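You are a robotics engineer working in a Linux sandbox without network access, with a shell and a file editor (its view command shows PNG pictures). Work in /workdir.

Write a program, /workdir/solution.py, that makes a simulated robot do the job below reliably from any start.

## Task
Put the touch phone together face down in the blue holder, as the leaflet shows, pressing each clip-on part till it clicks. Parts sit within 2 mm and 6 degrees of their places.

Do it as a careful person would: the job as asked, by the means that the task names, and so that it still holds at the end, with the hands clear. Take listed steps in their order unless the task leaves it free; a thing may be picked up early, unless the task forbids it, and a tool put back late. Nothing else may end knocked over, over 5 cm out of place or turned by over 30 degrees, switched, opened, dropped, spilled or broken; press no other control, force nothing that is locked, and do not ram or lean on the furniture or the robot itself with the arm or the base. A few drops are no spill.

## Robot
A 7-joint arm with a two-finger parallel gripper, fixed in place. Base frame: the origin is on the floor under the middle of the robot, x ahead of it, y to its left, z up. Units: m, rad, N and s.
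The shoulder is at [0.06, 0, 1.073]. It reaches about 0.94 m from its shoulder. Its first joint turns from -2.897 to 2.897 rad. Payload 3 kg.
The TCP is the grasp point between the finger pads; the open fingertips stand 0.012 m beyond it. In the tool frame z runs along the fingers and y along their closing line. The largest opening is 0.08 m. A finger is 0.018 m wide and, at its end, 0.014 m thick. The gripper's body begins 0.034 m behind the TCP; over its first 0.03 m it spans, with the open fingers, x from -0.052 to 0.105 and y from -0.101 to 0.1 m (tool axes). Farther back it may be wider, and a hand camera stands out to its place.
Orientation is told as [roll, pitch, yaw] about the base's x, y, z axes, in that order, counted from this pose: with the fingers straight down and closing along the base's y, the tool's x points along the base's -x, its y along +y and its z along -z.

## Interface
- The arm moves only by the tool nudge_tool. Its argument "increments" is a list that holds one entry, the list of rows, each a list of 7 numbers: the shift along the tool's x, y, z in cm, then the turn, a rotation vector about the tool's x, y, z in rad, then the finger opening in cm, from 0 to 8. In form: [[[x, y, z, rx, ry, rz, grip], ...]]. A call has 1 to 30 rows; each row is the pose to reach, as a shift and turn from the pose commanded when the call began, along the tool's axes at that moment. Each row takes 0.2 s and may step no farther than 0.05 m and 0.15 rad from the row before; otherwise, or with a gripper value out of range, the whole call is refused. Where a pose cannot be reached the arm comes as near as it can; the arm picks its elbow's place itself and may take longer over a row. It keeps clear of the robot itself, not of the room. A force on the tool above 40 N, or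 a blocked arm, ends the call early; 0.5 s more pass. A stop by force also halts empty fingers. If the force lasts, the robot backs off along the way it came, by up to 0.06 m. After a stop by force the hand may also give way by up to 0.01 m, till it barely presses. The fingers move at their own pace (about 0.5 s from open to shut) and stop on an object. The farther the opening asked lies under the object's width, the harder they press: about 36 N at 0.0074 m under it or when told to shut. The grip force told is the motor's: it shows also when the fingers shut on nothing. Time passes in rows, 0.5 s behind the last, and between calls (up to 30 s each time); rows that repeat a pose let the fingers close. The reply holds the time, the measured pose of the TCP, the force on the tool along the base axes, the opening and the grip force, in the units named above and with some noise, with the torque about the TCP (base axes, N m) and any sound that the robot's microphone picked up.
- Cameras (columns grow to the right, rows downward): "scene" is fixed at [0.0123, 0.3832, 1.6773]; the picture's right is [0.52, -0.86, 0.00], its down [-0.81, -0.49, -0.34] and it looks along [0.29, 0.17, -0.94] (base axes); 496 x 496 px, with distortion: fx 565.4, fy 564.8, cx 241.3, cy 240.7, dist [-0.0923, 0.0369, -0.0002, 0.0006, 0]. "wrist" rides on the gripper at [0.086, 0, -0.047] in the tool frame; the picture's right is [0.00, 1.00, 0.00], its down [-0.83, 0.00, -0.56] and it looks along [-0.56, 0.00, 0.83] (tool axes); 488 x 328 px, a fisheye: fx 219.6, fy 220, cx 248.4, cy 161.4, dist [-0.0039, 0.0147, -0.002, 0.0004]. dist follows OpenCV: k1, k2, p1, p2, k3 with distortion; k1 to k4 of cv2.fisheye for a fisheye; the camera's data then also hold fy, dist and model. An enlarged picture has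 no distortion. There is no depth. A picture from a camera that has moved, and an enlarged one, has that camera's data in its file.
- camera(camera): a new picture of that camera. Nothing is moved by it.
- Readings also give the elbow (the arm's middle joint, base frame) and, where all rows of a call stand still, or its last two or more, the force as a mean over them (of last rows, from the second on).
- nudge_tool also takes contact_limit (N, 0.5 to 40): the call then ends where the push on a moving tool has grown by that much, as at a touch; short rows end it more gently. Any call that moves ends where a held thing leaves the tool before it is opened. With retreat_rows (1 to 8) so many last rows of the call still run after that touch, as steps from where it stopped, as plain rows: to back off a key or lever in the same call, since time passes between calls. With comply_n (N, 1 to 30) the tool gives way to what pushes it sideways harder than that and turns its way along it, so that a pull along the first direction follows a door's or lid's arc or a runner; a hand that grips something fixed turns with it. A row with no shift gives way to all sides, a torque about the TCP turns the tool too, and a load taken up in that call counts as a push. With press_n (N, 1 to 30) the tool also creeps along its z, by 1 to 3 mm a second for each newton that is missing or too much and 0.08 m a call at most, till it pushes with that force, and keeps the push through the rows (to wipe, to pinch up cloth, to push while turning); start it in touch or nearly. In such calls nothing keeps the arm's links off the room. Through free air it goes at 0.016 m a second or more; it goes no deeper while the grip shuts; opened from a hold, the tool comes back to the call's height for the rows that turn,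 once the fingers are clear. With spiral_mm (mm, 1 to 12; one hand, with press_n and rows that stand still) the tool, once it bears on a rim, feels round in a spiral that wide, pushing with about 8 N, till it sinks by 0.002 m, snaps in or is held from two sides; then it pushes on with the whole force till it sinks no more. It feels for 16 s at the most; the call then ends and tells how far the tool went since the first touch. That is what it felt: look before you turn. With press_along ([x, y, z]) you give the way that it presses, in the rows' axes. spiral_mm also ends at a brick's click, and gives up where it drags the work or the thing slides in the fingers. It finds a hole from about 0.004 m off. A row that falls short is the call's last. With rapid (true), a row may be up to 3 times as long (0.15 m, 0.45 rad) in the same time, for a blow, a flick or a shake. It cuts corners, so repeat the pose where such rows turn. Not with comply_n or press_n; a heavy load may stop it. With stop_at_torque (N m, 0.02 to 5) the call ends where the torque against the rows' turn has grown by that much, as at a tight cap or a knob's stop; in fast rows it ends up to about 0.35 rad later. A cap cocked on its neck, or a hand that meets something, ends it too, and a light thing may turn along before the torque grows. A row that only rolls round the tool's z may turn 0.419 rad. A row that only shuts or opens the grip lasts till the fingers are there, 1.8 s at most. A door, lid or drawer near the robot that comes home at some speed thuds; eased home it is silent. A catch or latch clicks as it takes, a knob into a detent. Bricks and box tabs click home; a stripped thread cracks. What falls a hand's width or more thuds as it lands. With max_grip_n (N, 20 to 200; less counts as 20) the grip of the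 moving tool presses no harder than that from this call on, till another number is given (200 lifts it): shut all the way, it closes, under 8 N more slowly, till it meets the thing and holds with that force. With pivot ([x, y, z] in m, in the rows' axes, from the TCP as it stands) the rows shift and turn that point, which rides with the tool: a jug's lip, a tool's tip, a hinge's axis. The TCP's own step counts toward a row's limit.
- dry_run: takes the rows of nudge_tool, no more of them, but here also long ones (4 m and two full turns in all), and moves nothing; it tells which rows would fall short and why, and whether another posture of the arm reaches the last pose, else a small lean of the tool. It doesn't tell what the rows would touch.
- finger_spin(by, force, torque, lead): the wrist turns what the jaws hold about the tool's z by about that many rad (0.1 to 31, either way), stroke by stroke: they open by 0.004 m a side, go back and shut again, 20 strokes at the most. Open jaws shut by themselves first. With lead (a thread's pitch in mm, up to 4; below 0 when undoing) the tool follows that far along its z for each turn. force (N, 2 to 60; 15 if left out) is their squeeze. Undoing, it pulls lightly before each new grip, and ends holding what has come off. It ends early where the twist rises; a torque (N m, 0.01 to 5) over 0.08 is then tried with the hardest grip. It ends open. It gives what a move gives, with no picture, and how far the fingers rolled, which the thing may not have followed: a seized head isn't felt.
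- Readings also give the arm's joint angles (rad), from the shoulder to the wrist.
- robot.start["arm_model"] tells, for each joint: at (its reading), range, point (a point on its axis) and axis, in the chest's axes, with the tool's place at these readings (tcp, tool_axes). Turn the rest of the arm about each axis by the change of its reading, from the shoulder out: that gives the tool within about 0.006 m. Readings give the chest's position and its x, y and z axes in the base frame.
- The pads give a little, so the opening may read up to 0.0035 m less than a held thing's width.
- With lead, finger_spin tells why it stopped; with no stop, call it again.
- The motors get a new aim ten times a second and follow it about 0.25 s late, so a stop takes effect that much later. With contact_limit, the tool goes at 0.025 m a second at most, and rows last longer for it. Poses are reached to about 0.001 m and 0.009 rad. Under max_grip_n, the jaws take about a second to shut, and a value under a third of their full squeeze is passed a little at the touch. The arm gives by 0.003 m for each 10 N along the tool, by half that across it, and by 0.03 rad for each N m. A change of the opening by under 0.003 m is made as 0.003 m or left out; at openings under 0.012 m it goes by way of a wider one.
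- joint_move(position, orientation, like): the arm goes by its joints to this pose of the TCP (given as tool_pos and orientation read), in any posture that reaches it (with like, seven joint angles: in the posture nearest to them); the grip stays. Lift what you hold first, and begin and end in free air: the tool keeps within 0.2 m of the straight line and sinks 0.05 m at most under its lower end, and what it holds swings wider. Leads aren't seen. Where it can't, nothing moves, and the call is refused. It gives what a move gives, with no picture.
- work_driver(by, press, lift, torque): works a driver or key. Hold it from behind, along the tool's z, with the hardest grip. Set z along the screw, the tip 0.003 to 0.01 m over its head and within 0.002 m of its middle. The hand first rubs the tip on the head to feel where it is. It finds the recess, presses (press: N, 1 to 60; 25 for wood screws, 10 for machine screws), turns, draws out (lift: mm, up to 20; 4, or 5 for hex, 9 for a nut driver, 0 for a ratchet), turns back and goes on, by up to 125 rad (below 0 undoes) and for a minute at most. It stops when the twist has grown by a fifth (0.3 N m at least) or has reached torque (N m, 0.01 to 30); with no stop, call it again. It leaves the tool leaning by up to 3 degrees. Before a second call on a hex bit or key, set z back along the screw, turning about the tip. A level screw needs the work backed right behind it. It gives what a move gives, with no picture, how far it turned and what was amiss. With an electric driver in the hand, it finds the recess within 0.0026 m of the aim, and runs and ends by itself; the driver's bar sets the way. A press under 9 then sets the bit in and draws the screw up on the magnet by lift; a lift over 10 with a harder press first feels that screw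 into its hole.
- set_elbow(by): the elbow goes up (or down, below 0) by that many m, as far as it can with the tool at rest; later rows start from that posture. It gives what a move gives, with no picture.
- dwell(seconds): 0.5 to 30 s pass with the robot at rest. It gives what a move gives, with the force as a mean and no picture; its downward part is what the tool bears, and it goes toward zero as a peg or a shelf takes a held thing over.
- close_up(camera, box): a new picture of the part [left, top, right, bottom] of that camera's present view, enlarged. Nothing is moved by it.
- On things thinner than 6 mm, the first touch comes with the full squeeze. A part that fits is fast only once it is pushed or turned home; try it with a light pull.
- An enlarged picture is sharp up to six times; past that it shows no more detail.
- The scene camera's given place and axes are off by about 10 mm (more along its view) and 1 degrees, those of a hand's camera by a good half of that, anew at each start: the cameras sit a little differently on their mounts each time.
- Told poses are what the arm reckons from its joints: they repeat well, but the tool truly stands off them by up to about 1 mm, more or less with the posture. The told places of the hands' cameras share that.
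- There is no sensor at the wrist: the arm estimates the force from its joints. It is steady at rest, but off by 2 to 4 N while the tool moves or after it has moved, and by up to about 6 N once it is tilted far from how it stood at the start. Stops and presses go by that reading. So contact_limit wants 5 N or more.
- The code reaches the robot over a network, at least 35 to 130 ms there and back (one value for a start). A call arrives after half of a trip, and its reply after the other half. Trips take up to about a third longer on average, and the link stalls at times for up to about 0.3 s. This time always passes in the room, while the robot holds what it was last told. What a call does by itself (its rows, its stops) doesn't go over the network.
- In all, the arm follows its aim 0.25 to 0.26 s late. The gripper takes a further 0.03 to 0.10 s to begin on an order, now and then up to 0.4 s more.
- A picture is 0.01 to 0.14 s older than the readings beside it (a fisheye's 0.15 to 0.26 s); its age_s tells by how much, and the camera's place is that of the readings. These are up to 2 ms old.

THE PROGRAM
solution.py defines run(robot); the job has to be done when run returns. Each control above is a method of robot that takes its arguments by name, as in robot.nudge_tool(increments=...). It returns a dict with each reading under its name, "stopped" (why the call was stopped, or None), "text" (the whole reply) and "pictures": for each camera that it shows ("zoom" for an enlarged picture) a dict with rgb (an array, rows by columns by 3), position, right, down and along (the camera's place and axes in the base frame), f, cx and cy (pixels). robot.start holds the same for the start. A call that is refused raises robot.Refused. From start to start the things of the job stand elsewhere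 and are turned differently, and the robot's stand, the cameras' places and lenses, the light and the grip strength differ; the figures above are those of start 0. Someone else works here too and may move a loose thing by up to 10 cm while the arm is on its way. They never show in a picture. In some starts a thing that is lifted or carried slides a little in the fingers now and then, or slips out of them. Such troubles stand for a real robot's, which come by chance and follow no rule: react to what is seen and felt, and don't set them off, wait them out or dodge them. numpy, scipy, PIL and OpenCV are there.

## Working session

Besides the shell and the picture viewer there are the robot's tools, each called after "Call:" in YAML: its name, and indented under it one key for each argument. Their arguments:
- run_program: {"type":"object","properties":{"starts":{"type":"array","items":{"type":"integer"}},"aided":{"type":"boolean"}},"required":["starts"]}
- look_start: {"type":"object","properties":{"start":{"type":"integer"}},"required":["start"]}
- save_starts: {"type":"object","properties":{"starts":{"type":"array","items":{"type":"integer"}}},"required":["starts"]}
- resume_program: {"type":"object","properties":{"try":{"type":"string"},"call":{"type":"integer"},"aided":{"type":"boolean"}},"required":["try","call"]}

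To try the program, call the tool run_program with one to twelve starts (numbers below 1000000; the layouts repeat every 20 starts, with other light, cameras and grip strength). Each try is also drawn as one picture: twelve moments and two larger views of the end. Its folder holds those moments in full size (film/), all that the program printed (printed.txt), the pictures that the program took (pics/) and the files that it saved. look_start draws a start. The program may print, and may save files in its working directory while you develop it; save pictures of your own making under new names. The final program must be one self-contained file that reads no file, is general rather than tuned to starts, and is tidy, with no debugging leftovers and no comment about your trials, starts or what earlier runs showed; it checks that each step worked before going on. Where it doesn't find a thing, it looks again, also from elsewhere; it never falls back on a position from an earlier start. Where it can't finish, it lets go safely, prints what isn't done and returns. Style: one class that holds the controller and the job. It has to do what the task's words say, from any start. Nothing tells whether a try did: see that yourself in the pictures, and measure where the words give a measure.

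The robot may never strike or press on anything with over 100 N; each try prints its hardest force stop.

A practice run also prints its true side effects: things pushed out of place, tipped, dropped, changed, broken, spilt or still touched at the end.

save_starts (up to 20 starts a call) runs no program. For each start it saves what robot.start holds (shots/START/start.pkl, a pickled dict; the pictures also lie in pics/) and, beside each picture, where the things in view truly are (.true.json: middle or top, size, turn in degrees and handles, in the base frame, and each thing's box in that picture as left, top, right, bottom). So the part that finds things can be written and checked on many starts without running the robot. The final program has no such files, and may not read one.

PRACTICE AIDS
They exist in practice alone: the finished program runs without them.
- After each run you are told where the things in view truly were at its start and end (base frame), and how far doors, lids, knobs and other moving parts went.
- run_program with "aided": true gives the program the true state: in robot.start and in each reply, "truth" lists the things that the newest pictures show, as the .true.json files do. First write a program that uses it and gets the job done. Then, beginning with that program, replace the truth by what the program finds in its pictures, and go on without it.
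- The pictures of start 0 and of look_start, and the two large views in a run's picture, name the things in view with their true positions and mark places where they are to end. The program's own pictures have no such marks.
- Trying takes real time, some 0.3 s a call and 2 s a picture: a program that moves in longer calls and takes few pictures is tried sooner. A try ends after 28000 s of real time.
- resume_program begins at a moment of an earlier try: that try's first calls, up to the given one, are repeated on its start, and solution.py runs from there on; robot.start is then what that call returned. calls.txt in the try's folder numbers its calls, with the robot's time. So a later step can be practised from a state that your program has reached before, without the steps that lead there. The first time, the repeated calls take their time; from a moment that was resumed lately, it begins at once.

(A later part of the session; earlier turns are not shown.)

```bash
cd /workdir && wc -l src/*.py && cat src/c_job.py
```

```text
  191 src/a_models.py
  299 src/b_vision.py
  746 src/c_job.py
   81 src/x_feel.py
   26 src/x_probe.py
  118 src/x_rel.py
   38 src/x_rel_tail.py
   15 src/x_servo.py
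   80 src/z_base.py
  103 src/z_dev.py
 1697 total


@dataclass
class Part:
    """How a part is held and where it goes; lengths in mm."""
    name: str
    base: str        # the thing that carries its seat
    seat: tuple      # in the base's frame
    turn: float      # of the hand against the part: 0 closes the jaws across the phone
    width: float     # between the jaws
    hold: float      # height of the fingertips over the part's underside
    floor: float     # the lowest the fingertips may go, in the base's frame
    top: float       # height of its top
    clips: bool = False
    period: float = 2 * np.pi   # the turn after which it looks the same
    sunken: bool = False        # its seat lies so far under `floor` that it needs a short grip

    @property
    def drawing(self):
        return DRAWINGS[self.name]


ALONG = -np.pi / 2
PARTS = [
    Part("touch panel", "holder", (0, 0, 0), 0, 58, -0.5, 0.9, 4.5),
    Part("display module", "touch panel", (0, 0, 1.4), 0, 49.6, -1.4, 5.3, 3.0),
    Part("home button", "touch panel", (-45.9, 0, 1.4), ALONG, 8, -1.2, 6.8, 3.0, False, np.pi, True),
    Part("earpiece", "touch panel", (45.9, 0, 1.4), ALONG, 6, -1.2, 6.8, 3.0, False, np.pi, True),
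    Part("main board", "touch panel", (0, 0, 4.5), 0, 49.6, -3.0, 5.3, 1.2),
    Part("camera", "main board", (44, 8, 1.2), 0, 9, 0.5, 3.9, 7.1, True, np.pi / 2),
    Part("shield can", "main board", (-2, 0, 1.2), 0, 18, -2.3, 2.1, 2.3, True, np.pi),
    Part("inner frame", "touch panel", (0, 0, 4.5), 0, 58, 0.3, 5.0, 4.5, True),
    Part("coin motor", "inner frame", (43.9, -13, 4.5), ALONG, 10, -1.0, 7.8, 3.3, period=0.01),
    Part("ringer", "inner frame", (-45.9, 0, 4.5), ALONG, 10, -0.5, 6.8, 3.8, period=np.pi),
    Part("memory card", "inner frame", (24, 15, 6.1), 0, 11, -3.1, 8.0, 1.1, True),
    Part("sim card", "inner frame", (24, -11, 6.1), 0, 25, -3.2, 8.0, 0.85, True),
    Part("battery", "inner frame", (-12, 0, 4.5), 0, 37.6, 0.0, 6.8, 4.7, True),
    Part("back cover", "inner frame", (0, 0, 5.5), 0, 58, 0.3, 6.0, 5.3, True),
]

TOOL = pose(z=0.012) @ np.diag([1.0, -1, -1, 1])   # the TCP's frame in the hand's
SHOULDER = np.array([0.06, 0.0, 1.073])
STRETCH = 0.7194       # from the shoulder to the wrist, with the elbow straight
WRIST = 0.219, 0.088   # the wrist's height over the fingertips, and its offset toward the shoulder
REACH = 0.785          # level distance from the shoulder at which the hand works with ease
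HOLDER_HEIGHT = 0.758  # a first guess; it is then felt
CRUISE = 0.026         # height of the fingertips over the holder while the hand travels
BEHIND = 0.012         # the leaflet leaves the hand this much room behind the holder's middle
SHORT_GRIP = 1.9 * MM  # so much of a part's height the fingers cover in a short grip
DISPLAY_TOP = 3.7 * MM  # over the touch panel's underside
PROUD = 1.3 * MM       # a clip-on part stands this much too high until it has clicked

# Postures: the fingertips' distance and height from the shoulder, the shoulder's and elbow's angle.
AT_EASE = 0.46, -0.05, -0.25, 2.45
TUCKED = (-0.074, 0.367, -1.15, 1.6), (0.035, 0.323, -1.15, 1.9), (-0.035, 0.428, -0.9, 1.3)

# How far a pose may differ from the expected one: x, y, z, roll, pitch, yaw.
LYING = np.array([2 * MM, 2 * MM, 1 * MM, 0.002, 0.002, 0.05])
SEATED = np.array([0.5 * MM, 0.5 * MM, 0.1 * MM, 0.001, 0.001, 0.01])
LOOSE = np.array([1 * MM, 1 * MM, 1 * MM, 0.05, 0.05, 0.05])
HELD = np.array([0.6 * MM, 0.4 * MM, 0.15 * MM, 0.005, 0.01, 0.01])


def outward(frame):
    """The level direction from the shoulder to a pose, and the distance."""
    way = (frame[:3, 3] - SHOULDER) * (1, 1, 0)
    return way / np.linalg.norm(way), np.linalg.norm(way)


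def bearing(frame):
    way, _ = outward(frame)
    return np.arctan2(way[1], way[0])


def heading(frame):
    """The hand's yaw in a pose, counted from the middle of the last joint's range."""
    return wrap(yaw_of(frame) - bearing(frame) - 1.25 * np.pi)


def reachable(target, spare=3 * MM):
    """A hand pose, leaned outward about the fingertips as far as the arm needs to get there."""
    way, _ = outward(target)
    leaned = target.copy()
    for angle in np.arange(0, 0.35, 0.003):
        lean = Rotation.from_rotvec(angle * np.cross(way, UP)).as_matrix()
        leaned[:3, :3] = lean @ target[:3, :3]
        wrist = apply(leaned, WRIST[0] * UP) - WRIST[1] * lean @ way
        if np.linalg.norm(wrist - SHOULDER) < STRETCH - spare:
            break
    return leaned


def sag(frame, opening):
    """How far the lowest corner of the leaning fingertips lies under their middle."""
    return np.abs(frame[2, :2]) @ (0.007, opening / 2 + 0.008)


def upright(frame):
    return pose(*frame[:3, 3], yaw_of(frame))


def apart(a, b):
    """The level distance between two poses."""
    return np.linalg.norm(a[:2, 3] - b[:2, 3])


class Trouble(Exception):
    """A step that could not be done."""


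class PhoneAssembler:
    """Controls the arm and does the job.

    The hand's frame lies between the fingertips, with z up and x toward the hand camera.
    """

    def __init__(self, robot):
        self.robot = robot
        self.clicked = False
        self.read(robot.start)
        self.aim, self.unsure, self.opening = self.hand, False, 0.08
        self.fisheye = robot.start["pictures"]["wrist"]
        self.mount = np.linalg.inv(self.hand) @ View(self.fisheye).told
        self.sightings = 1      # how many readings went into the hand camera's `mount`
        self.correction = np.eye(4)
        self.level = HOLDER_HEIGHT
        self.overview = []      # the survey's pictures, each with the spot it shows
        self.placed = {}        # poses of the holder and of the parts in it
        self.stands = {}        # poses of the emptied stands, by their parts
        self.pulled = {}        # how far trays were drawn forward, by the stands that served
        self.held = None        # pose of the part in the fingers, in the hand's frame
        self.first_look = None  # its picture from before it was lifted

    def note(self, *words):
        pass

    # Moving

    def listen(self, reply):
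        self.clicked |= any(line.startswith("heard") and ("snap" in line or "click" in line)
                            for line in reply["text"].splitlines())
        return reply

    def read(self, reply):
        self.reply = self.listen(reply)
        tool = np.eye(4)
        tool[:3, :3] = Rotation.from_euler("xyz", reply["orientation"]).as_matrix() * (-1, 1, -1)
        tool[:3, 3] = reply["tool_pos"]
        self.hand = tool @ np.linalg.inv(TOOL)

    def nudge(self, steps, **options):
        rows = [[*map(float, step[:3] * 100), *map(float, step[3:]), self.opening * 100]
                for step in steps]
        self.read(self.robot.nudge_tool(increments=[rows], **options))

    def move(self, *targets, pace=0.03, trust=0.35, **options):
        """Goes straight through poses, `pace` a row, and tells whether it got there unstopped.

        Rows count from the commanded pose, which is not told: `aim` keeps track of it, and is
        drawn toward the measured pose by the share `trust`.
        """
        path = [self.aim @ TOOL]
        for target in targets:
            start, step = path[-1], between(path[-1], target @ TOOL)
            count = int(max(np.linalg.norm(step[:3]) / pace, np.linalg.norm(step[3:]) / 0.12)) + 1
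            path += [start @ twist(step * min(k / count, 1)) for k in range(1, count + 2)]
        for first in range(0, len(path) - 1, 24):
            rows = path[first + 1:first + 25]
            self.nudge([between(path[first], row) for row in rows + rows[-1:]], **options)
            if self.reply["stopped"]:
                self.aim, self.unsure = self.hand, True
                return False
        error = between(targets[-1], self.hand)
        if self.unsure or (trust and np.linalg.norm(error[:3]) > 2.5 * MM):
            trust, self.unsure = 1, False
        self.aim = targets[-1] @ twist(error * trust)
        return True

    def rise(self, height, pace=0.01):
        return self.move(pose(z=height) @ self.aim, pace=pace)

    def take_posture(self, posture, toward, yaw):
        """Moves by the joints to a posture that faces a bearing; tells whether there was a way."""
        distance, height, shoulder, elbow = posture
        target = pose(*SHOULDER, toward) @ pose(distance, 0, height, yaw - toward)
        tool = target @ TOOL
        angles = Rotation.from_matrix(tool[:3, :3] * (-1, 1, -1)).as_euler("xyz")
        like = np.array([toward, shoulder, 0, elbow, 0, np.pi - shoulder - elbow,
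                         -wrap(yaw - toward - 1.25 * np.pi) - np.pi / 4])
        try:
            self.read(self.robot.joint_move(position=tool[:3, 3].tolist(),
                                            orientation=angles.tolist(), like=like.tolist()))
        except self.robot.Refused:
            return False
        self.aim, self.unsure = self.hand, True
        return True

    def swing(self, target):
        """Swings the arm, high over the table, till it faces a pose at ease.

        If the scene camera's post is in the way, the hand passes over the shoulder.
        """
        if self.hand[2, 3] < self.level + 0.18:
            back = -outward(self.hand)[0] * max(0.0, outward(self.hand)[1] - 0.55)
            self.move(pose(z=0.05) @ self.aim,
                      pose(*back[:2], self.level + 0.22 - self.aim[2, 3]) @ self.aim)
        detours = itertools.product(bearing(self.hand) + np.array([0, -0.4, 0.4, -0.8]), TUCKED)
        while not self.take_posture(AT_EASE, bearing(target), yaw_of(target)):
            self.note("DETOUR")
            if not any(self.take_posture(posture, toward, yaw_of(self.hand))
                       for toward, posture in detours):
                return

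    def travel(self, target):
        """Goes to a pose by way of the cruising height, gently if it carries a part."""
        height = self.level + CRUISE
        for _ in range(2):
            first, last = (pose(z=max(0.0, height - end[2, 3])) @ end for end in (self.aim, target))
            path = [first] if first[2, 3] > self.aim[2, 3] + 3 * MM else []
            turn = heading(target) - heading(first)
            if abs(turn) > 2.8:
                path.append(reachable(upright(first) @ pose(yaw=turn / 2)))
            if target[2, 3] < height:
                path.append(last)
            if not self.move(*path, target, pace=0.03 if self.held is None else 0.016):
                raise Trouble(f"the arm was stopped on its way: {self.reply['stopped']}")
            error = between(target, self.hand)
            if np.linalg.norm(error[:3]) < 0.02 and np.linalg.norm(error[3:]) < 0.2:
                return
            self.note("SHORT", error * 1000)
            self.swing(target)
        raise Trouble("a place is out of the arm's reach")

    def settle(self, target, within):
        """Comes down onto a pose, and anew while the joints stick too far off it along x, y or z.

        Tells whether the way was free.
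        """
        for attempt in range(6):
            path = [target @ pose(z=4 * MM)] if attempt else []
            if not self.move(*path, target, pace=2.5 * MM, contact_limit=7):
                return False
            error = between(target, self.hand)
            self.note("settle", error * 1000)
            if np.all(np.abs(error[:3]) < np.multiply(within, MM * (1 + 0.15 * attempt))):
                break
        return True

    def set_opening(self, opening, **options):
        self.opening = float(np.clip(opening, 0, 0.08))
        self.nudge([np.zeros(6)] * 6, **options)

    def feel(self, depth):
        """Lowers the hand slowly by up to `depth`; tells whether it touched something."""
        return not self.move(pose(z=-depth) @ self.aim, pace=0.7 * MM, trust=0, contact_limit=6)

    # Looking

    def close_up(self, spot, radius):
        """An enlarged picture of the surroundings of a point, from where the hand is."""
        wide = View(self.fisheye)
        wide.frame = self.hand @ self.mount @ self.correction
        size = np.array(wide.rgb.shape[1::-1])
        middle = np.clip(wide.project(spot), 30, size - 30)
        distance = np.linalg.norm(spot - wide.frame[:3, 3])
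        half = max(30, wide.lens["f"] * np.arctan(radius / distance))
        corners = np.r_[np.maximum(middle - half, 0), np.minimum(middle + half, size)]
        reply = self.listen(self.robot.close_up(camera="wrist", box=[int(c) for c in corners]))
        return View(reply["pictures"]["zoom"], self.correction)

    def look(self, spot, radius, yaw, ahead, height):
        """Photographs a point with the fingertips `ahead` of it and `height` over it.

        A picture is older than the pose told with it, so it counts only if the arm stood still.
        """
        target = pose(*spot, yaw) @ pose(-ahead, 0, height)
        target[2, 3] = max(target[2, 3], self.level + CRUISE)
        way, distance = outward(target)
        target[:3, 3] -= way * max(0.0, distance - REACH - 0.01)
        self.opening = 0.08
        self.travel(target)
        for allowed in (0.6, 0.8, 1.0):
            time.sleep(0.3)
            view = self.close_up(spot, radius)
            drift = between(self.hand @ self.mount, view.told)
            self.note("drift", drift * 1000)
            if np.linalg.norm(drift[:3] + 0.1 * np.cross(drift[3:], UP)) < allowed * MM:
                self.sightings += 1
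                self.mount = self.mount @ twist(drift / min(self.sightings, 15))
                break
            self.read(self.robot.dwell(seconds=0.5))
        return view

    def look_over(self, drawing, place, turn, margin=5 * MM, slanting=True):
        """Steep and slanting views of a thing, with the hand turned as it is to work there."""
        yaw, middle = yaw_of(place) + turn, apply(place, drawing.height * UP)
        if drawing.radius > 0.045:
            ends = [apply(place, (x, 0, drawing.height)) for x in (-0.028, 0.028)]
            views = [self.look(end, 0.042 + margin, yaw, 0.06, 0.05) for end in ends]
        else:
            views = [self.look(middle, drawing.radius + margin, yaw, 0.065, 0.04)]
        if slanting:
            views.append(self.look(middle, 0.8 * drawing.radius + margin, yaw, 0.0, 0.03))
        return views

    def wide_views(self):
        """Pictures of the table from both cameras, with the arm in one place after another."""
        yield View(self.robot.start["pictures"]["scene"])
        for angle in (1.0, 0.3, 1.7, -0.4, -1.1):
            self.swing(pose(*SHOULDER, angle) @ pose(0.5, yaw=np.pi))
            for camera in ("scene", "wrist"):
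                yield View(self.robot.camera(camera=camera)["pictures"][camera])

    def find_holder(self):
< truncated lines 327-452 >
...              yield guess, True
        elif self.overview:
            for guess in self.candidates(part.drawing, self.overview)[:2]:
                yield guess, False
        for astray in (False, True):
            self.survey()
            for guess in self.candidates(part.drawing, self.overview, astray=astray):
                yield guess, astray

    def locate(self, part, last_seen):
        """The exact pose of a part, brought within reach."""
        if last_seen is not None and apart(last_seen, self.seat_of(part)) < 0.015:
            place = self.inspect(part)
            if place is not None:
                return place
        for guess, astray in self.guesses(part, last_seen):
            place = self.measure(part, guess, astray)
            shift = None if place is None or astray else self.bring_near(place)
            if shift is not None:
                place = self.measure(part, shift @ place, astray)
            if place is not None:
                if not astray:
                    self.stands.setdefault(part.name, upright(place))
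                return place
        raise Trouble(f"the {part.name} was not found")

    # Trays

    def bring_near(self, place):
        """Draws a part's tray forward if the part is out of reach or too near the leaflet."""
        holder = self.placed["holder"]
        forward = -holder[:3, 1]
        x, y = between(holder, place)[:2]
        distance = max(0.0, y - BEHIND)
        while outward(pose(*forward * distance) @ place)[1] > REACH and distance < 0.13:
            distance += 2 * MM
        name = "touch panel" if x < 0 else "inner frame"
        if distance < 3 * MM or name not in self.stands or abs(x) < 0.1:
            return None
        self.note("pull", distance)
        self.slide_tray(name, forward * (distance + 3 * MM))
        return pose(*forward * (distance + 3 * MM))

    def find_stand(self, name):
        """The exact pose of a large part's empty stand."""
        expected = self.stands[name]
        for attempt in range(3):
            guess = expected
            if attempt:
                self.survey()
                guess = min(self.candidates(STAND, self.overview), default=expected,
                            key=lambda place: apart(expected, place))
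            views = self.look_over(STAND, guess, 0, 10 * MM)
            place = self.match(STAND, views, guess, 8 * MM, np.arange(-1, 5.1, 1), LYING)
            if place is not None:
                return pose(*place[:2, 3], expected[2, 3], yaw_of(place))
        raise Trouble(f"the stand of the {name} was not found")

    def slide_tray(self, name, way):
        """Grips an empty stand and moves its tray along the table."""
        stand = self.find_stand(name)
        self.opening = 0.06
        self.travel(reachable(pose(z=8 * MM) @ stand))
        self.feel(13 * MM)
        self.set_opening(0, max_grip_n=20)
        width = self.reply["grip_width"]
        self.note("stand", width)
        moved = 0.032 < width < 0.039 and self.move(pose(*way) @ self.aim, pace=0.008, trust=0)
        self.set_opening(width + 0.012)
        self.rise(0.02)
        self.overview = []
        if not moved:
            raise Trouble(f"the tray of the {name} could not be moved")
        for other, place in self.stands.items():
            if abs(between(stand, place)[0]) < 0.04:
                self.stands[other] = pose(*way) @ place
        self.stands[name] = pose(*way) @ stand
        self.pulled[name] = self.pulled.get(name, 0) + way

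    # Parts

    def seat_of(self, part):
        return self.placed[part.base] @ pose(*np.multiply(part.seat, MM))

    def floor_of(self, part):
        return apply(self.placed[part.base], part.floor * MM * UP)[2]

    def gripping(self, part):
        return abs(self.reply["grip_width"] / MM - part.width + 1) < 2.5

    def look_at_held(self, part):
        """A picture of the part in the fingers, with the camera's pose in the hand's frame."""
        if not self.gripping(part):
            raise Trouble(f"the {part.name} is not in the fingers")
        view = self.close_up(apply(self.hand @ self.held, part.drawing.height * UP),
                             0.85 * part.drawing.radius + 7 * MM)
        view.frame = self.mount @ self.correction
        return view

    def grip(self, part, place):
        """Shuts the fingers on a part and measures how it lies in them."""
        self.set_opening(0, max_grip_n=20)
        x, _, z = between(self.hand, place)[:3]
        self.held = pose(x, 0, z, -part.turn)
        self.note("gripped", part.name, self.reply["grip_width"], self.reply["grip_force"], self.reply["ft_force"], self.held[:3, 3] * 1000)
        self.first_look = self.look_at_held(part)
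        x, y, _ = apply(self.held, part.drawing.points).T
        covered = (np.abs(y) > (part.width / 2 - 0.9) * MM) & (np.abs(x) < 0.025)
        spread = HELD[[1, 0, 2, 4, 3, 5]] if part.turn else HELD
        result = fit(part.drawing.without(covered), [self.first_look], self.held, spread)
        self.note("held", part.name, self.reply["grip_width"], between(self.held, result.place) * 1000, result)
        if result.quality > 0.45:
            self.held = result.place

    def pick(self, part, place):
        """Takes a part with the hand set square to it, and lifts it clear."""
        target = reachable(place @ pose(z=part.hold * MM, yaw=part.turn))
        if apart(place, self.seat_of(part)) < 0.015:
            target[2, 3] = max(target[2, 3], self.floor_of(part))
        self.opening = min(0.08, (part.width + 10) * MM)
        self.travel(target @ pose(z=max(0.012, self.level + CRUISE - target[2, 3])))
        if not self.settle(target, (0.8, 0.4, 0.4)):
            self.note("touched", between(place, self.hand) * 1000)
            if between(place, self.hand)[2] > max(0.6 * part.top, 0.8) * MM:
                raise Trouble(f"the fingers found no room beside the {part.name}")
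        self.grip(part, place)
        if not (self.rise(7 * MM, pace=2 * MM) and self.rise(0.02)):
            raise Trouble(f"the {part.name} was not lifted")

    def bring_over(self, part, goal):
        """Carries the held part over a goal, and allows for its having sunk in the fingers."""
        self.travel(pose(z=0.017) @ reachable(goal @ np.linalg.inv(self.held)))
        time.sleep(0.2)
        view = self.look_at_held(part)
        x, _, z = view.frame[:3, 3] - apply(self.held, part.drawing.height * UP)
        sunk = slide_between(part.drawing, self.held, self.first_look, view) * z / x
        self.note("SUNK" if abs(sunk) > 0.5 * MM else "hold", part.name, sunk * 1000, view)
        if not -0.6 * MM < sunk < (part.top - part.hold) * MM:
            raise Trouble(f"the {part.name} has shifted in the fingers")
        if sunk > 0.5 * MM:
            self.held = pose(z=-sunk) @ self.held

    def lower(self, part, goal, floor):
        """Lowers the held part onto a goal, as far as the fingertips have room."""
        down = goal @ np.linalg.inv(self.held)
        lowest = max(down[2, 3], floor) + sag(reachable(down), part.width * MM)
        start = max(down[2, 3] + (8 if part.base == "holder" else 4.5) * MM, lowest + 2 * MM)
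        if not self.settle(pose(z=start - down[2, 3]) @ reachable(down), (0.28, 0.28, 1)):
            raise Trouble(f"the {part.name} did not get down to its place")
        touched = self.feel(self.hand[2, 3] - lowest)
        self.note("lowered", part.name, touched, between(down, self.hand) * 1000, (self.hand[2, 3] - lowest) * 1000, self.reply["ft_force"])

    def shorten_grip(self, part):
        """Lays a part on the display, near its seat, and takes it anew by its upper edge."""
        rest = self.placed[part.base] @ pose(0.35 * part.seat[0] * MM, 0, DISPLAY_TOP)
        target = rest @ pose(z=part.top * MM - SHORT_GRIP, yaw=part.turn)
        self.bring_over(part, rest)
        self.lower(part, rest, target[2, 3])
        self.open_jaws()
        self.settle(reachable(target), (1, 1, 0.35))
        self.grip(part, rest)
        self.rise(4.5 * MM, pace=2 * MM)

    def put(self, part):
        """Takes the held part to its seat."""
        seat = self.seat_of(part) @ pose(z=PROUD * part.clips)
        if part.sunken:
            self.shorten_grip(part)
        else:
            self.bring_over(part, seat)
        self.lower(part, seat, self.floor_of(part))

    def set_down(self, part):
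        """Lays the part in the fingers on its stand, or on a larger one if it is very small."""
        own = part.drawing.radius > 0.007 and part.name in self.stands
        stand = self.stands.get(part.name if own else "touch panel")
        if stand is not None:
            down = reachable(upright(stand @ np.linalg.inv(self.held)))
            self.travel(pose(z=0.014) @ down)
            self.settle(pose(z=6 * MM) @ down, (0.5, 0.5, 1))
            self.feel(self.hand[2, 3] - down[2, 3] - 0.3 * MM)

    def open_jaws(self):
        if self.opening == 0:
            self.set_opening(self.reply["grip_width"] + 6 * MM)
        self.held = None

    def let_go(self):
        self.open_jaws()
        self.rise(9 * MM, pace=3 * MM)

    def carry(self, part, place):
        """Takes a part to its seat, or back to a stand if it slides; tells where it was left."""
        lifted = False
        try:
            self.pick(part, place)
            lifted = True
            self.put(part)
        except Trouble as trouble:
            self.note("TROUBLE", trouble, between(self.placed["holder"], self.hand) * 1000)
            if lifted:
                self.read(self.robot.dwell(seconds=0.5))
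                if self.held is not None and self.gripping(part) and not self.clicked:
                    with contextlib.suppress(Trouble):
                        self.set_down(part)
        left = self.hand if lifted else place
        self.let_go()
        return left

    def is_seated(self, part, place):
        seat = self.seat_of(part)
        points = part.drawing.points
        offsets = apply(np.linalg.inv(seat) @ place, points) - points
        if apart(seat, place) < 0.02: self.note("seated", part.name, between(seat, place) * 1000, offsets[:, 2].max() * 1000)
        return (apart(seat, place) < 1.4 * MM and np.abs(offsets[:, :2]).max() < 2 * MM
                and abs(between(seat, place)[5]) < 0.075
                and offsets[:, 2].max() < 1.3 * MM + PROUD * part.clips)

    def is_near_seat(self, part, place):
        seat = self.seat_of(part)
        return (apart(seat, place) < 4 * MM + 0.25 * part.drawing.radius
                and abs(between(seat, place)[5]) < 0.5)

    def coax(self, part, place, attempt):
        """Slides a part into its seat under a light touch of the shut fingertips."""
        seat, face = self.seat_of(part), place @ pose(z=part.top * MM)
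        slope = np.linalg.norm(place[2, :2]) * min(0.7 * part.drawing.radius, 8 * MM)
        touch = reachable(upright(pose(z=slope) @ face), 5 * MM)
        touch[2, 3] += sag(touch, 0)
        down = pose(z=-((1.5 if part.clips else 2.5) + 0.6 * attempt) * MM) @ touch
        way = (seat - face)[:2, 3] * (1 + 0.5 * MM / max(apart(seat, face), 0.5 * MM))
        end = pose(*way) @ down @ pose(yaw=wrap(yaw_of(seat) - yaw_of(place)))
        self.opening = 0.0
        self.travel(pose(z=8 * MM) @ touch)
        if self.settle(pose(z=2.5 * MM) @ touch, (0.7, 0.7, 0.5)):
            self.move(down, end, pace=0.6 * MM, trust=0, contact_limit=15)
        self.note("COAXED", part.name, between(end, self.hand) * 1000, self.reply["ft_force"])
        self.rise(0.012, pace=3 * MM)

    def press(self, part):
        """Presses a part with the shut fingertips, harder step by step, till it clicks."""
        face = self.seat_of(part) @ pose(z=part.top * MM)
        over = pose(z=0.024) @ reachable(pose(z=-0.02) @ face, 5 * MM)
        self.opening = 0.0
        self.travel(pose(z=4 * MM) @ over)
        self.settle(over, (1, 1, 1))
        rest = np.array(self.reply["ft_force"])
        step = np.array([0, 0, -6.5 * MM])
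        for force in (12, 18, 23, 27, 30, 33, 34, 34):
            self.unsure = False
            stopped = not self.move(pose(*step) @ self.aim, pace=1.5 * MM, trust=0)
            felt = np.array(self.reply["ft_force"]) - rest
            self.note("press", part.name, (self.hand[2, 3] - face[2, 3]) * 1000, felt, self.clicked)
            if self.clicked or stopped or self.hand[2, 3] < face[2, 3] - 3 * MM:
                break
            step = np.r_[felt[:2] * 0.12, max(felt[2] - force, -10) * 0.4] * MM
        self.unsure = True
        self.move(pose(z=face[2, 3] + 0.015 - self.aim[2, 3]) @ self.aim, pace=4 * MM)

    def refresh_base(self, part):
        """Measures the thing that carries a part's seat, as pressing may have shifted it."""
        drawing, place = DRAWINGS[part.base], self.placed[part.base]
        result = fit(drawing, self.look_over(drawing, place, part.turn, slanting=False), place, SEATED)
        self.note("base", part.base, between(place, result.place) * 1000, result)
        self.placed[part.base] = pose(*result.place[:2, 3], place[2, 3], yaw_of(result.place))

    def fit_part(self, part):
        """Brings a part home, looking after each step at where it lies."""
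        self.refresh_base(part)
        seat, last_seen, nudges, self.clicked = self.seat_of(part), None, 0, False
        for _ in range(12):
            place = self.locate(part, last_seen)
            if self.is_seated(part, place) or (self.clicked and self.is_near_seat(part, place)):
                if part.clips:
                    self.press(part)
                if self.clicked or not part.clips:
                    x, y, _, _, _, turn = between(seat, place)
                    self.placed[part.name] = seat @ pose(x, y, 0, turn)
                    return
            if self.is_near_seat(part, place) and nudges < 4:
                self.coax(part, place, nudges)
                last_seen, nudges = seat, nudges + 1
            else:
                last_seen, nudges = self.carry(part, place), 0
        raise Trouble(f"the {part.name} could not be brought home")

    def assemble(self):
        self.measure_holder()
        for part in PARTS:
            self.fit_part(part)

    def tidy_up(self):
        """Puts the trays back where they stood and takes the hand clear."""
        self.let_go()
        for name, way in list(self.pulled.items()):
            self.slide_tray(name, -way)
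        if "holder" in self.placed:
            self.travel(self.placed["holder"] @ pose(0, -0.1, 0.15))

    def do_job(self):
        for step in (self.assemble, self.tidy_up):
            try:
                step()
            except (Trouble, self.robot.Refused) as trouble:
                print(f"Stopped: {trouble}.")
        missing = [part.name for part in PARTS if part.name not in self.placed]
        print(f"Not fitted: {', '.join(missing)}." if missing else "The phone is put together.")
```

```bash
cd /workdir && sed -n 322,456p src/c_job.py
```

```text
                colours, seen = wide.sample(apply(guess, outline.points * 0.7)[None])
                blue = np.mean(likeness(tone(colours), "blue") * seen)
                way, distance = outward(guess)
                if score < 0.45 or blue < 0.4 or not 0.3 < distance < 0.87:
                    continue
                if guess[:3, 1] @ way < 0:
                    guess = guess @ pose(yaw=np.pi)
                self.swing(guess @ pose(yaw=ALONG))
                view = self.look(guess[:3, 3], 0.11, yaw_of(guess) + ALONG, 0.02, 0.15)
                guesses = [guess @ pose(z=z * MM, yaw=yaw)
                           for z in range(-24, 25, 6) for yaw in (0, np.pi)]
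                score, place = best_match(HOLDER, [view], guesses, (0.05, 0.05),
                                          turns_within(HOLDER, 0.14, MM), MM)
                self.note("holder", score, place[:3, 3] * 1000, np.degrees(yaw_of(place)), outward(place)[1] * 1000)
                if score > 0.45:
                    return pose(*place[:2, 3], self.level, yaw_of(place))
        raise Trouble("the holder was not found")

    def calibrate_camera(self, holder, views, stations, doubt):
        """Adds views of the holder, fits the hand camera's mounting to them, and tells its pose."""
        for turns in ((0.3, ALONG), (0.0, -1.2), (-0.4, -1.9)):
            new = [self.look(apply(holder, (x, 0, 0)), 0.075 + doubt, yaw_of(holder) + turn,
                             ahead, height) for turn in turns for x, ahead, height in stations]
            correction, result = calibrate(HOLDER, views + new, holder, doubt)
            self.note("calibrated", between(np.eye(4), correction) * 1000, result)
            if result.quality > 0.65:
                self.correction = correction
                views += new
                return upright(result.place)
        raise Trouble("the hand camera could not be calibrated")

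    def measure_holder(self):
        """Finds the holder, feels its height, and calibrates the hand camera on it."""
        views, high = [], ((0, 0.07, 0.11), (0, -0.02, 0.09))
        holder = self.calibrate_camera(self.find_holder(), views, high, 24 * MM)
        self.opening = 0.0
        self.travel(pose(z=0.04) @ reachable(holder @ pose(y=-0.012, z=-0.02), 5 * MM))
        if not self.feel(0.04):
            raise Trouble("the holder's top was not felt")
        self.level = holder[2, 3] = self.hand[2, 3] - sag(self.hand, 0)
        self.note("level", self.level, self.reply["ft_force"])
        low = (0.03, 0.06, 0.05), (-0.03, 0.06, 0.05), (0.02, -0.01, 0.04)
        self.placed["holder"] = self.calibrate_camera(holder, views, low, 3 * MM)

    def survey(self):
        """Photographs the work area from above."""
        rows = (-0.01, (0.2, 0.01, -0.18)), (-0.14, (-0.18, 0.01, 0.2))
        spots = [self.placed["holder"] @ pose(x, y, -2 * MM) for y, xs in rows for x in xs]
        self.overview = [(spot, self.look(spot[:3, 3], 0.115, yaw_of(spot) + ALONG, 0.03, 0.15))
                         for spot in spots]

    def candidates(self, drawing, pictures, half=(0.115, 0.1), astray=False):
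        """The likeliest places of a thing in pictures from above, best first."""
        holder = self.placed["holder"]
        cell = (1.5 if drawing.large else 0.8) * MM
        turns = turns_within(drawing, np.pi if astray else 0.2, cell)
        peaks = [peak for spot, view in pictures for z in ((-12, 0, 12) if astray else (0,))
                 for peak in scan(drawing, [view], spot @ pose(z=z * MM), half, turns, cell, 2)]
        chosen = []
        for score, place in sorted(peaks, key=lambda peak: -peak[0]):
            new = all(apart(place, other) > 0.012 for _, other in chosen)
            if score > 0.4 and new and between(holder, place)[1] < 0.08:
                chosen.append((score, place))
        self.note("candidates", " ".join("%.2f%s" % (s, between(holder, p)[[0, 1, 2, 5]] * 1000) for s, p in chosen[:3]))
        return [place for _, place in chosen[:3]]

    def match(self, drawing, views, guess, half, heights, spread=None):
        """Searches views for a thing round a guess, and measures it; None if it is not there."""
        cell = (0.6 if drawing.large else 0.3) * MM
        score, near = best_match(drawing, views, [guess @ pose(z=z * MM) for z in heights],
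                                 (half, half), turns_within(drawing, 0.15, cell), cell)
        if spread is None:
            result = fit_aslant(drawing, views, near)
            score, _ = scan(drawing, views, result.place, (cell, cell), [0], cell)[0]
        else:
            result = fit(drawing, views, near, spread, reach=0.8 * MM)
        self.note("match", drawing, score, between(guess, result.place) * 1000, result)
        sure = result.weakest > 0.4 and score + result.quality + result.weakest / 2 > 1.7
        return result.place if sure else None

    def right_way_round(self, part, place):
        """Of the poses in which a part looks the same, the one nearest to the holder's turn."""
        turn = wrap(yaw_of(place) - yaw_of(self.placed["holder"]))
        return place @ pose(yaw=wrap(turn, part.period) - turn)

    def measure(self, part, guess, astray):
        """The exact pose of a loose part that is about at `guess`, or None."""
        guess = self.right_way_round(part, guess)
        if astray:
            guess[2, 3] = self.level - 3 * MM
            views = self.look_over(part.drawing, guess, part.turn, 15 * MM)
            place = self.match(part.drawing, views, guess, 12 * MM, np.arange(-16, 18, 1.2))
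        else:
            views = self.look_over(part.drawing, guess, part.turn, 7 * MM)
            place = self.match(part.drawing, views, guess, 6 * MM, np.arange(-1.6, 1.7, 0.8), LYING)
        return None if place is None else self.right_way_round(part, place)

    def inspect(self, part):
        """The pose of a part if it lies in or about its seat, else None."""
        seat = self.seat_of(part)
        views = self.look_over(part.drawing, seat, part.turn)
        for spread in (LOOSE, None):
            place = self.match(part.drawing, views, seat, 4 * MM, np.arange(0, 4.1, 0.7), spread)
            if place is not None:
                return self.right_way_round(part, place)
        return None

    def guesses(self, part, last_seen):
        """Places to look for a part at, likeliest first, and whether it would lie astray there."""
        if last_seen is not None:
            for stand in self.stands.values():
                if apart(stand, last_seen) < 0.01:
                    yield stand, False
            spot = pose(*last_seen[:2, 3], self.level - 2 * MM, yaw_of(self.placed["holder"]))
            radius = part.drawing.radius + 0.04
            for turn in (ALONG, 0):
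                view = self.look(spot[:3, 3], radius, yaw_of(spot) + turn, 0.08, radius + 0.01)
                for guess in self.candidates(part.drawing, [(spot, view)], (0.04, 0.04), True)[:2]:
                    yield guess, True
        elif self.overview:
            for guess in self.candidates(part.drawing, self.overview)[:2]:
                yield guess, False
        for astray in (False, True):
            self.survey()
            for guess in self.candidates(part.drawing, self.overview, astray=astray):
                yield guess, astray

    def locate(self, part, last_seen):
        """The exact pose of a part, brought within reach."""
        if last_seen is not None and apart(last_seen, self.seat_of(part)) < 0.015:
            place = self.inspect(part)
            if place is not None:
                return place
        for guess, astray in self.guesses(part, last_seen):
            place = self.measure(part, guess, astray)
```

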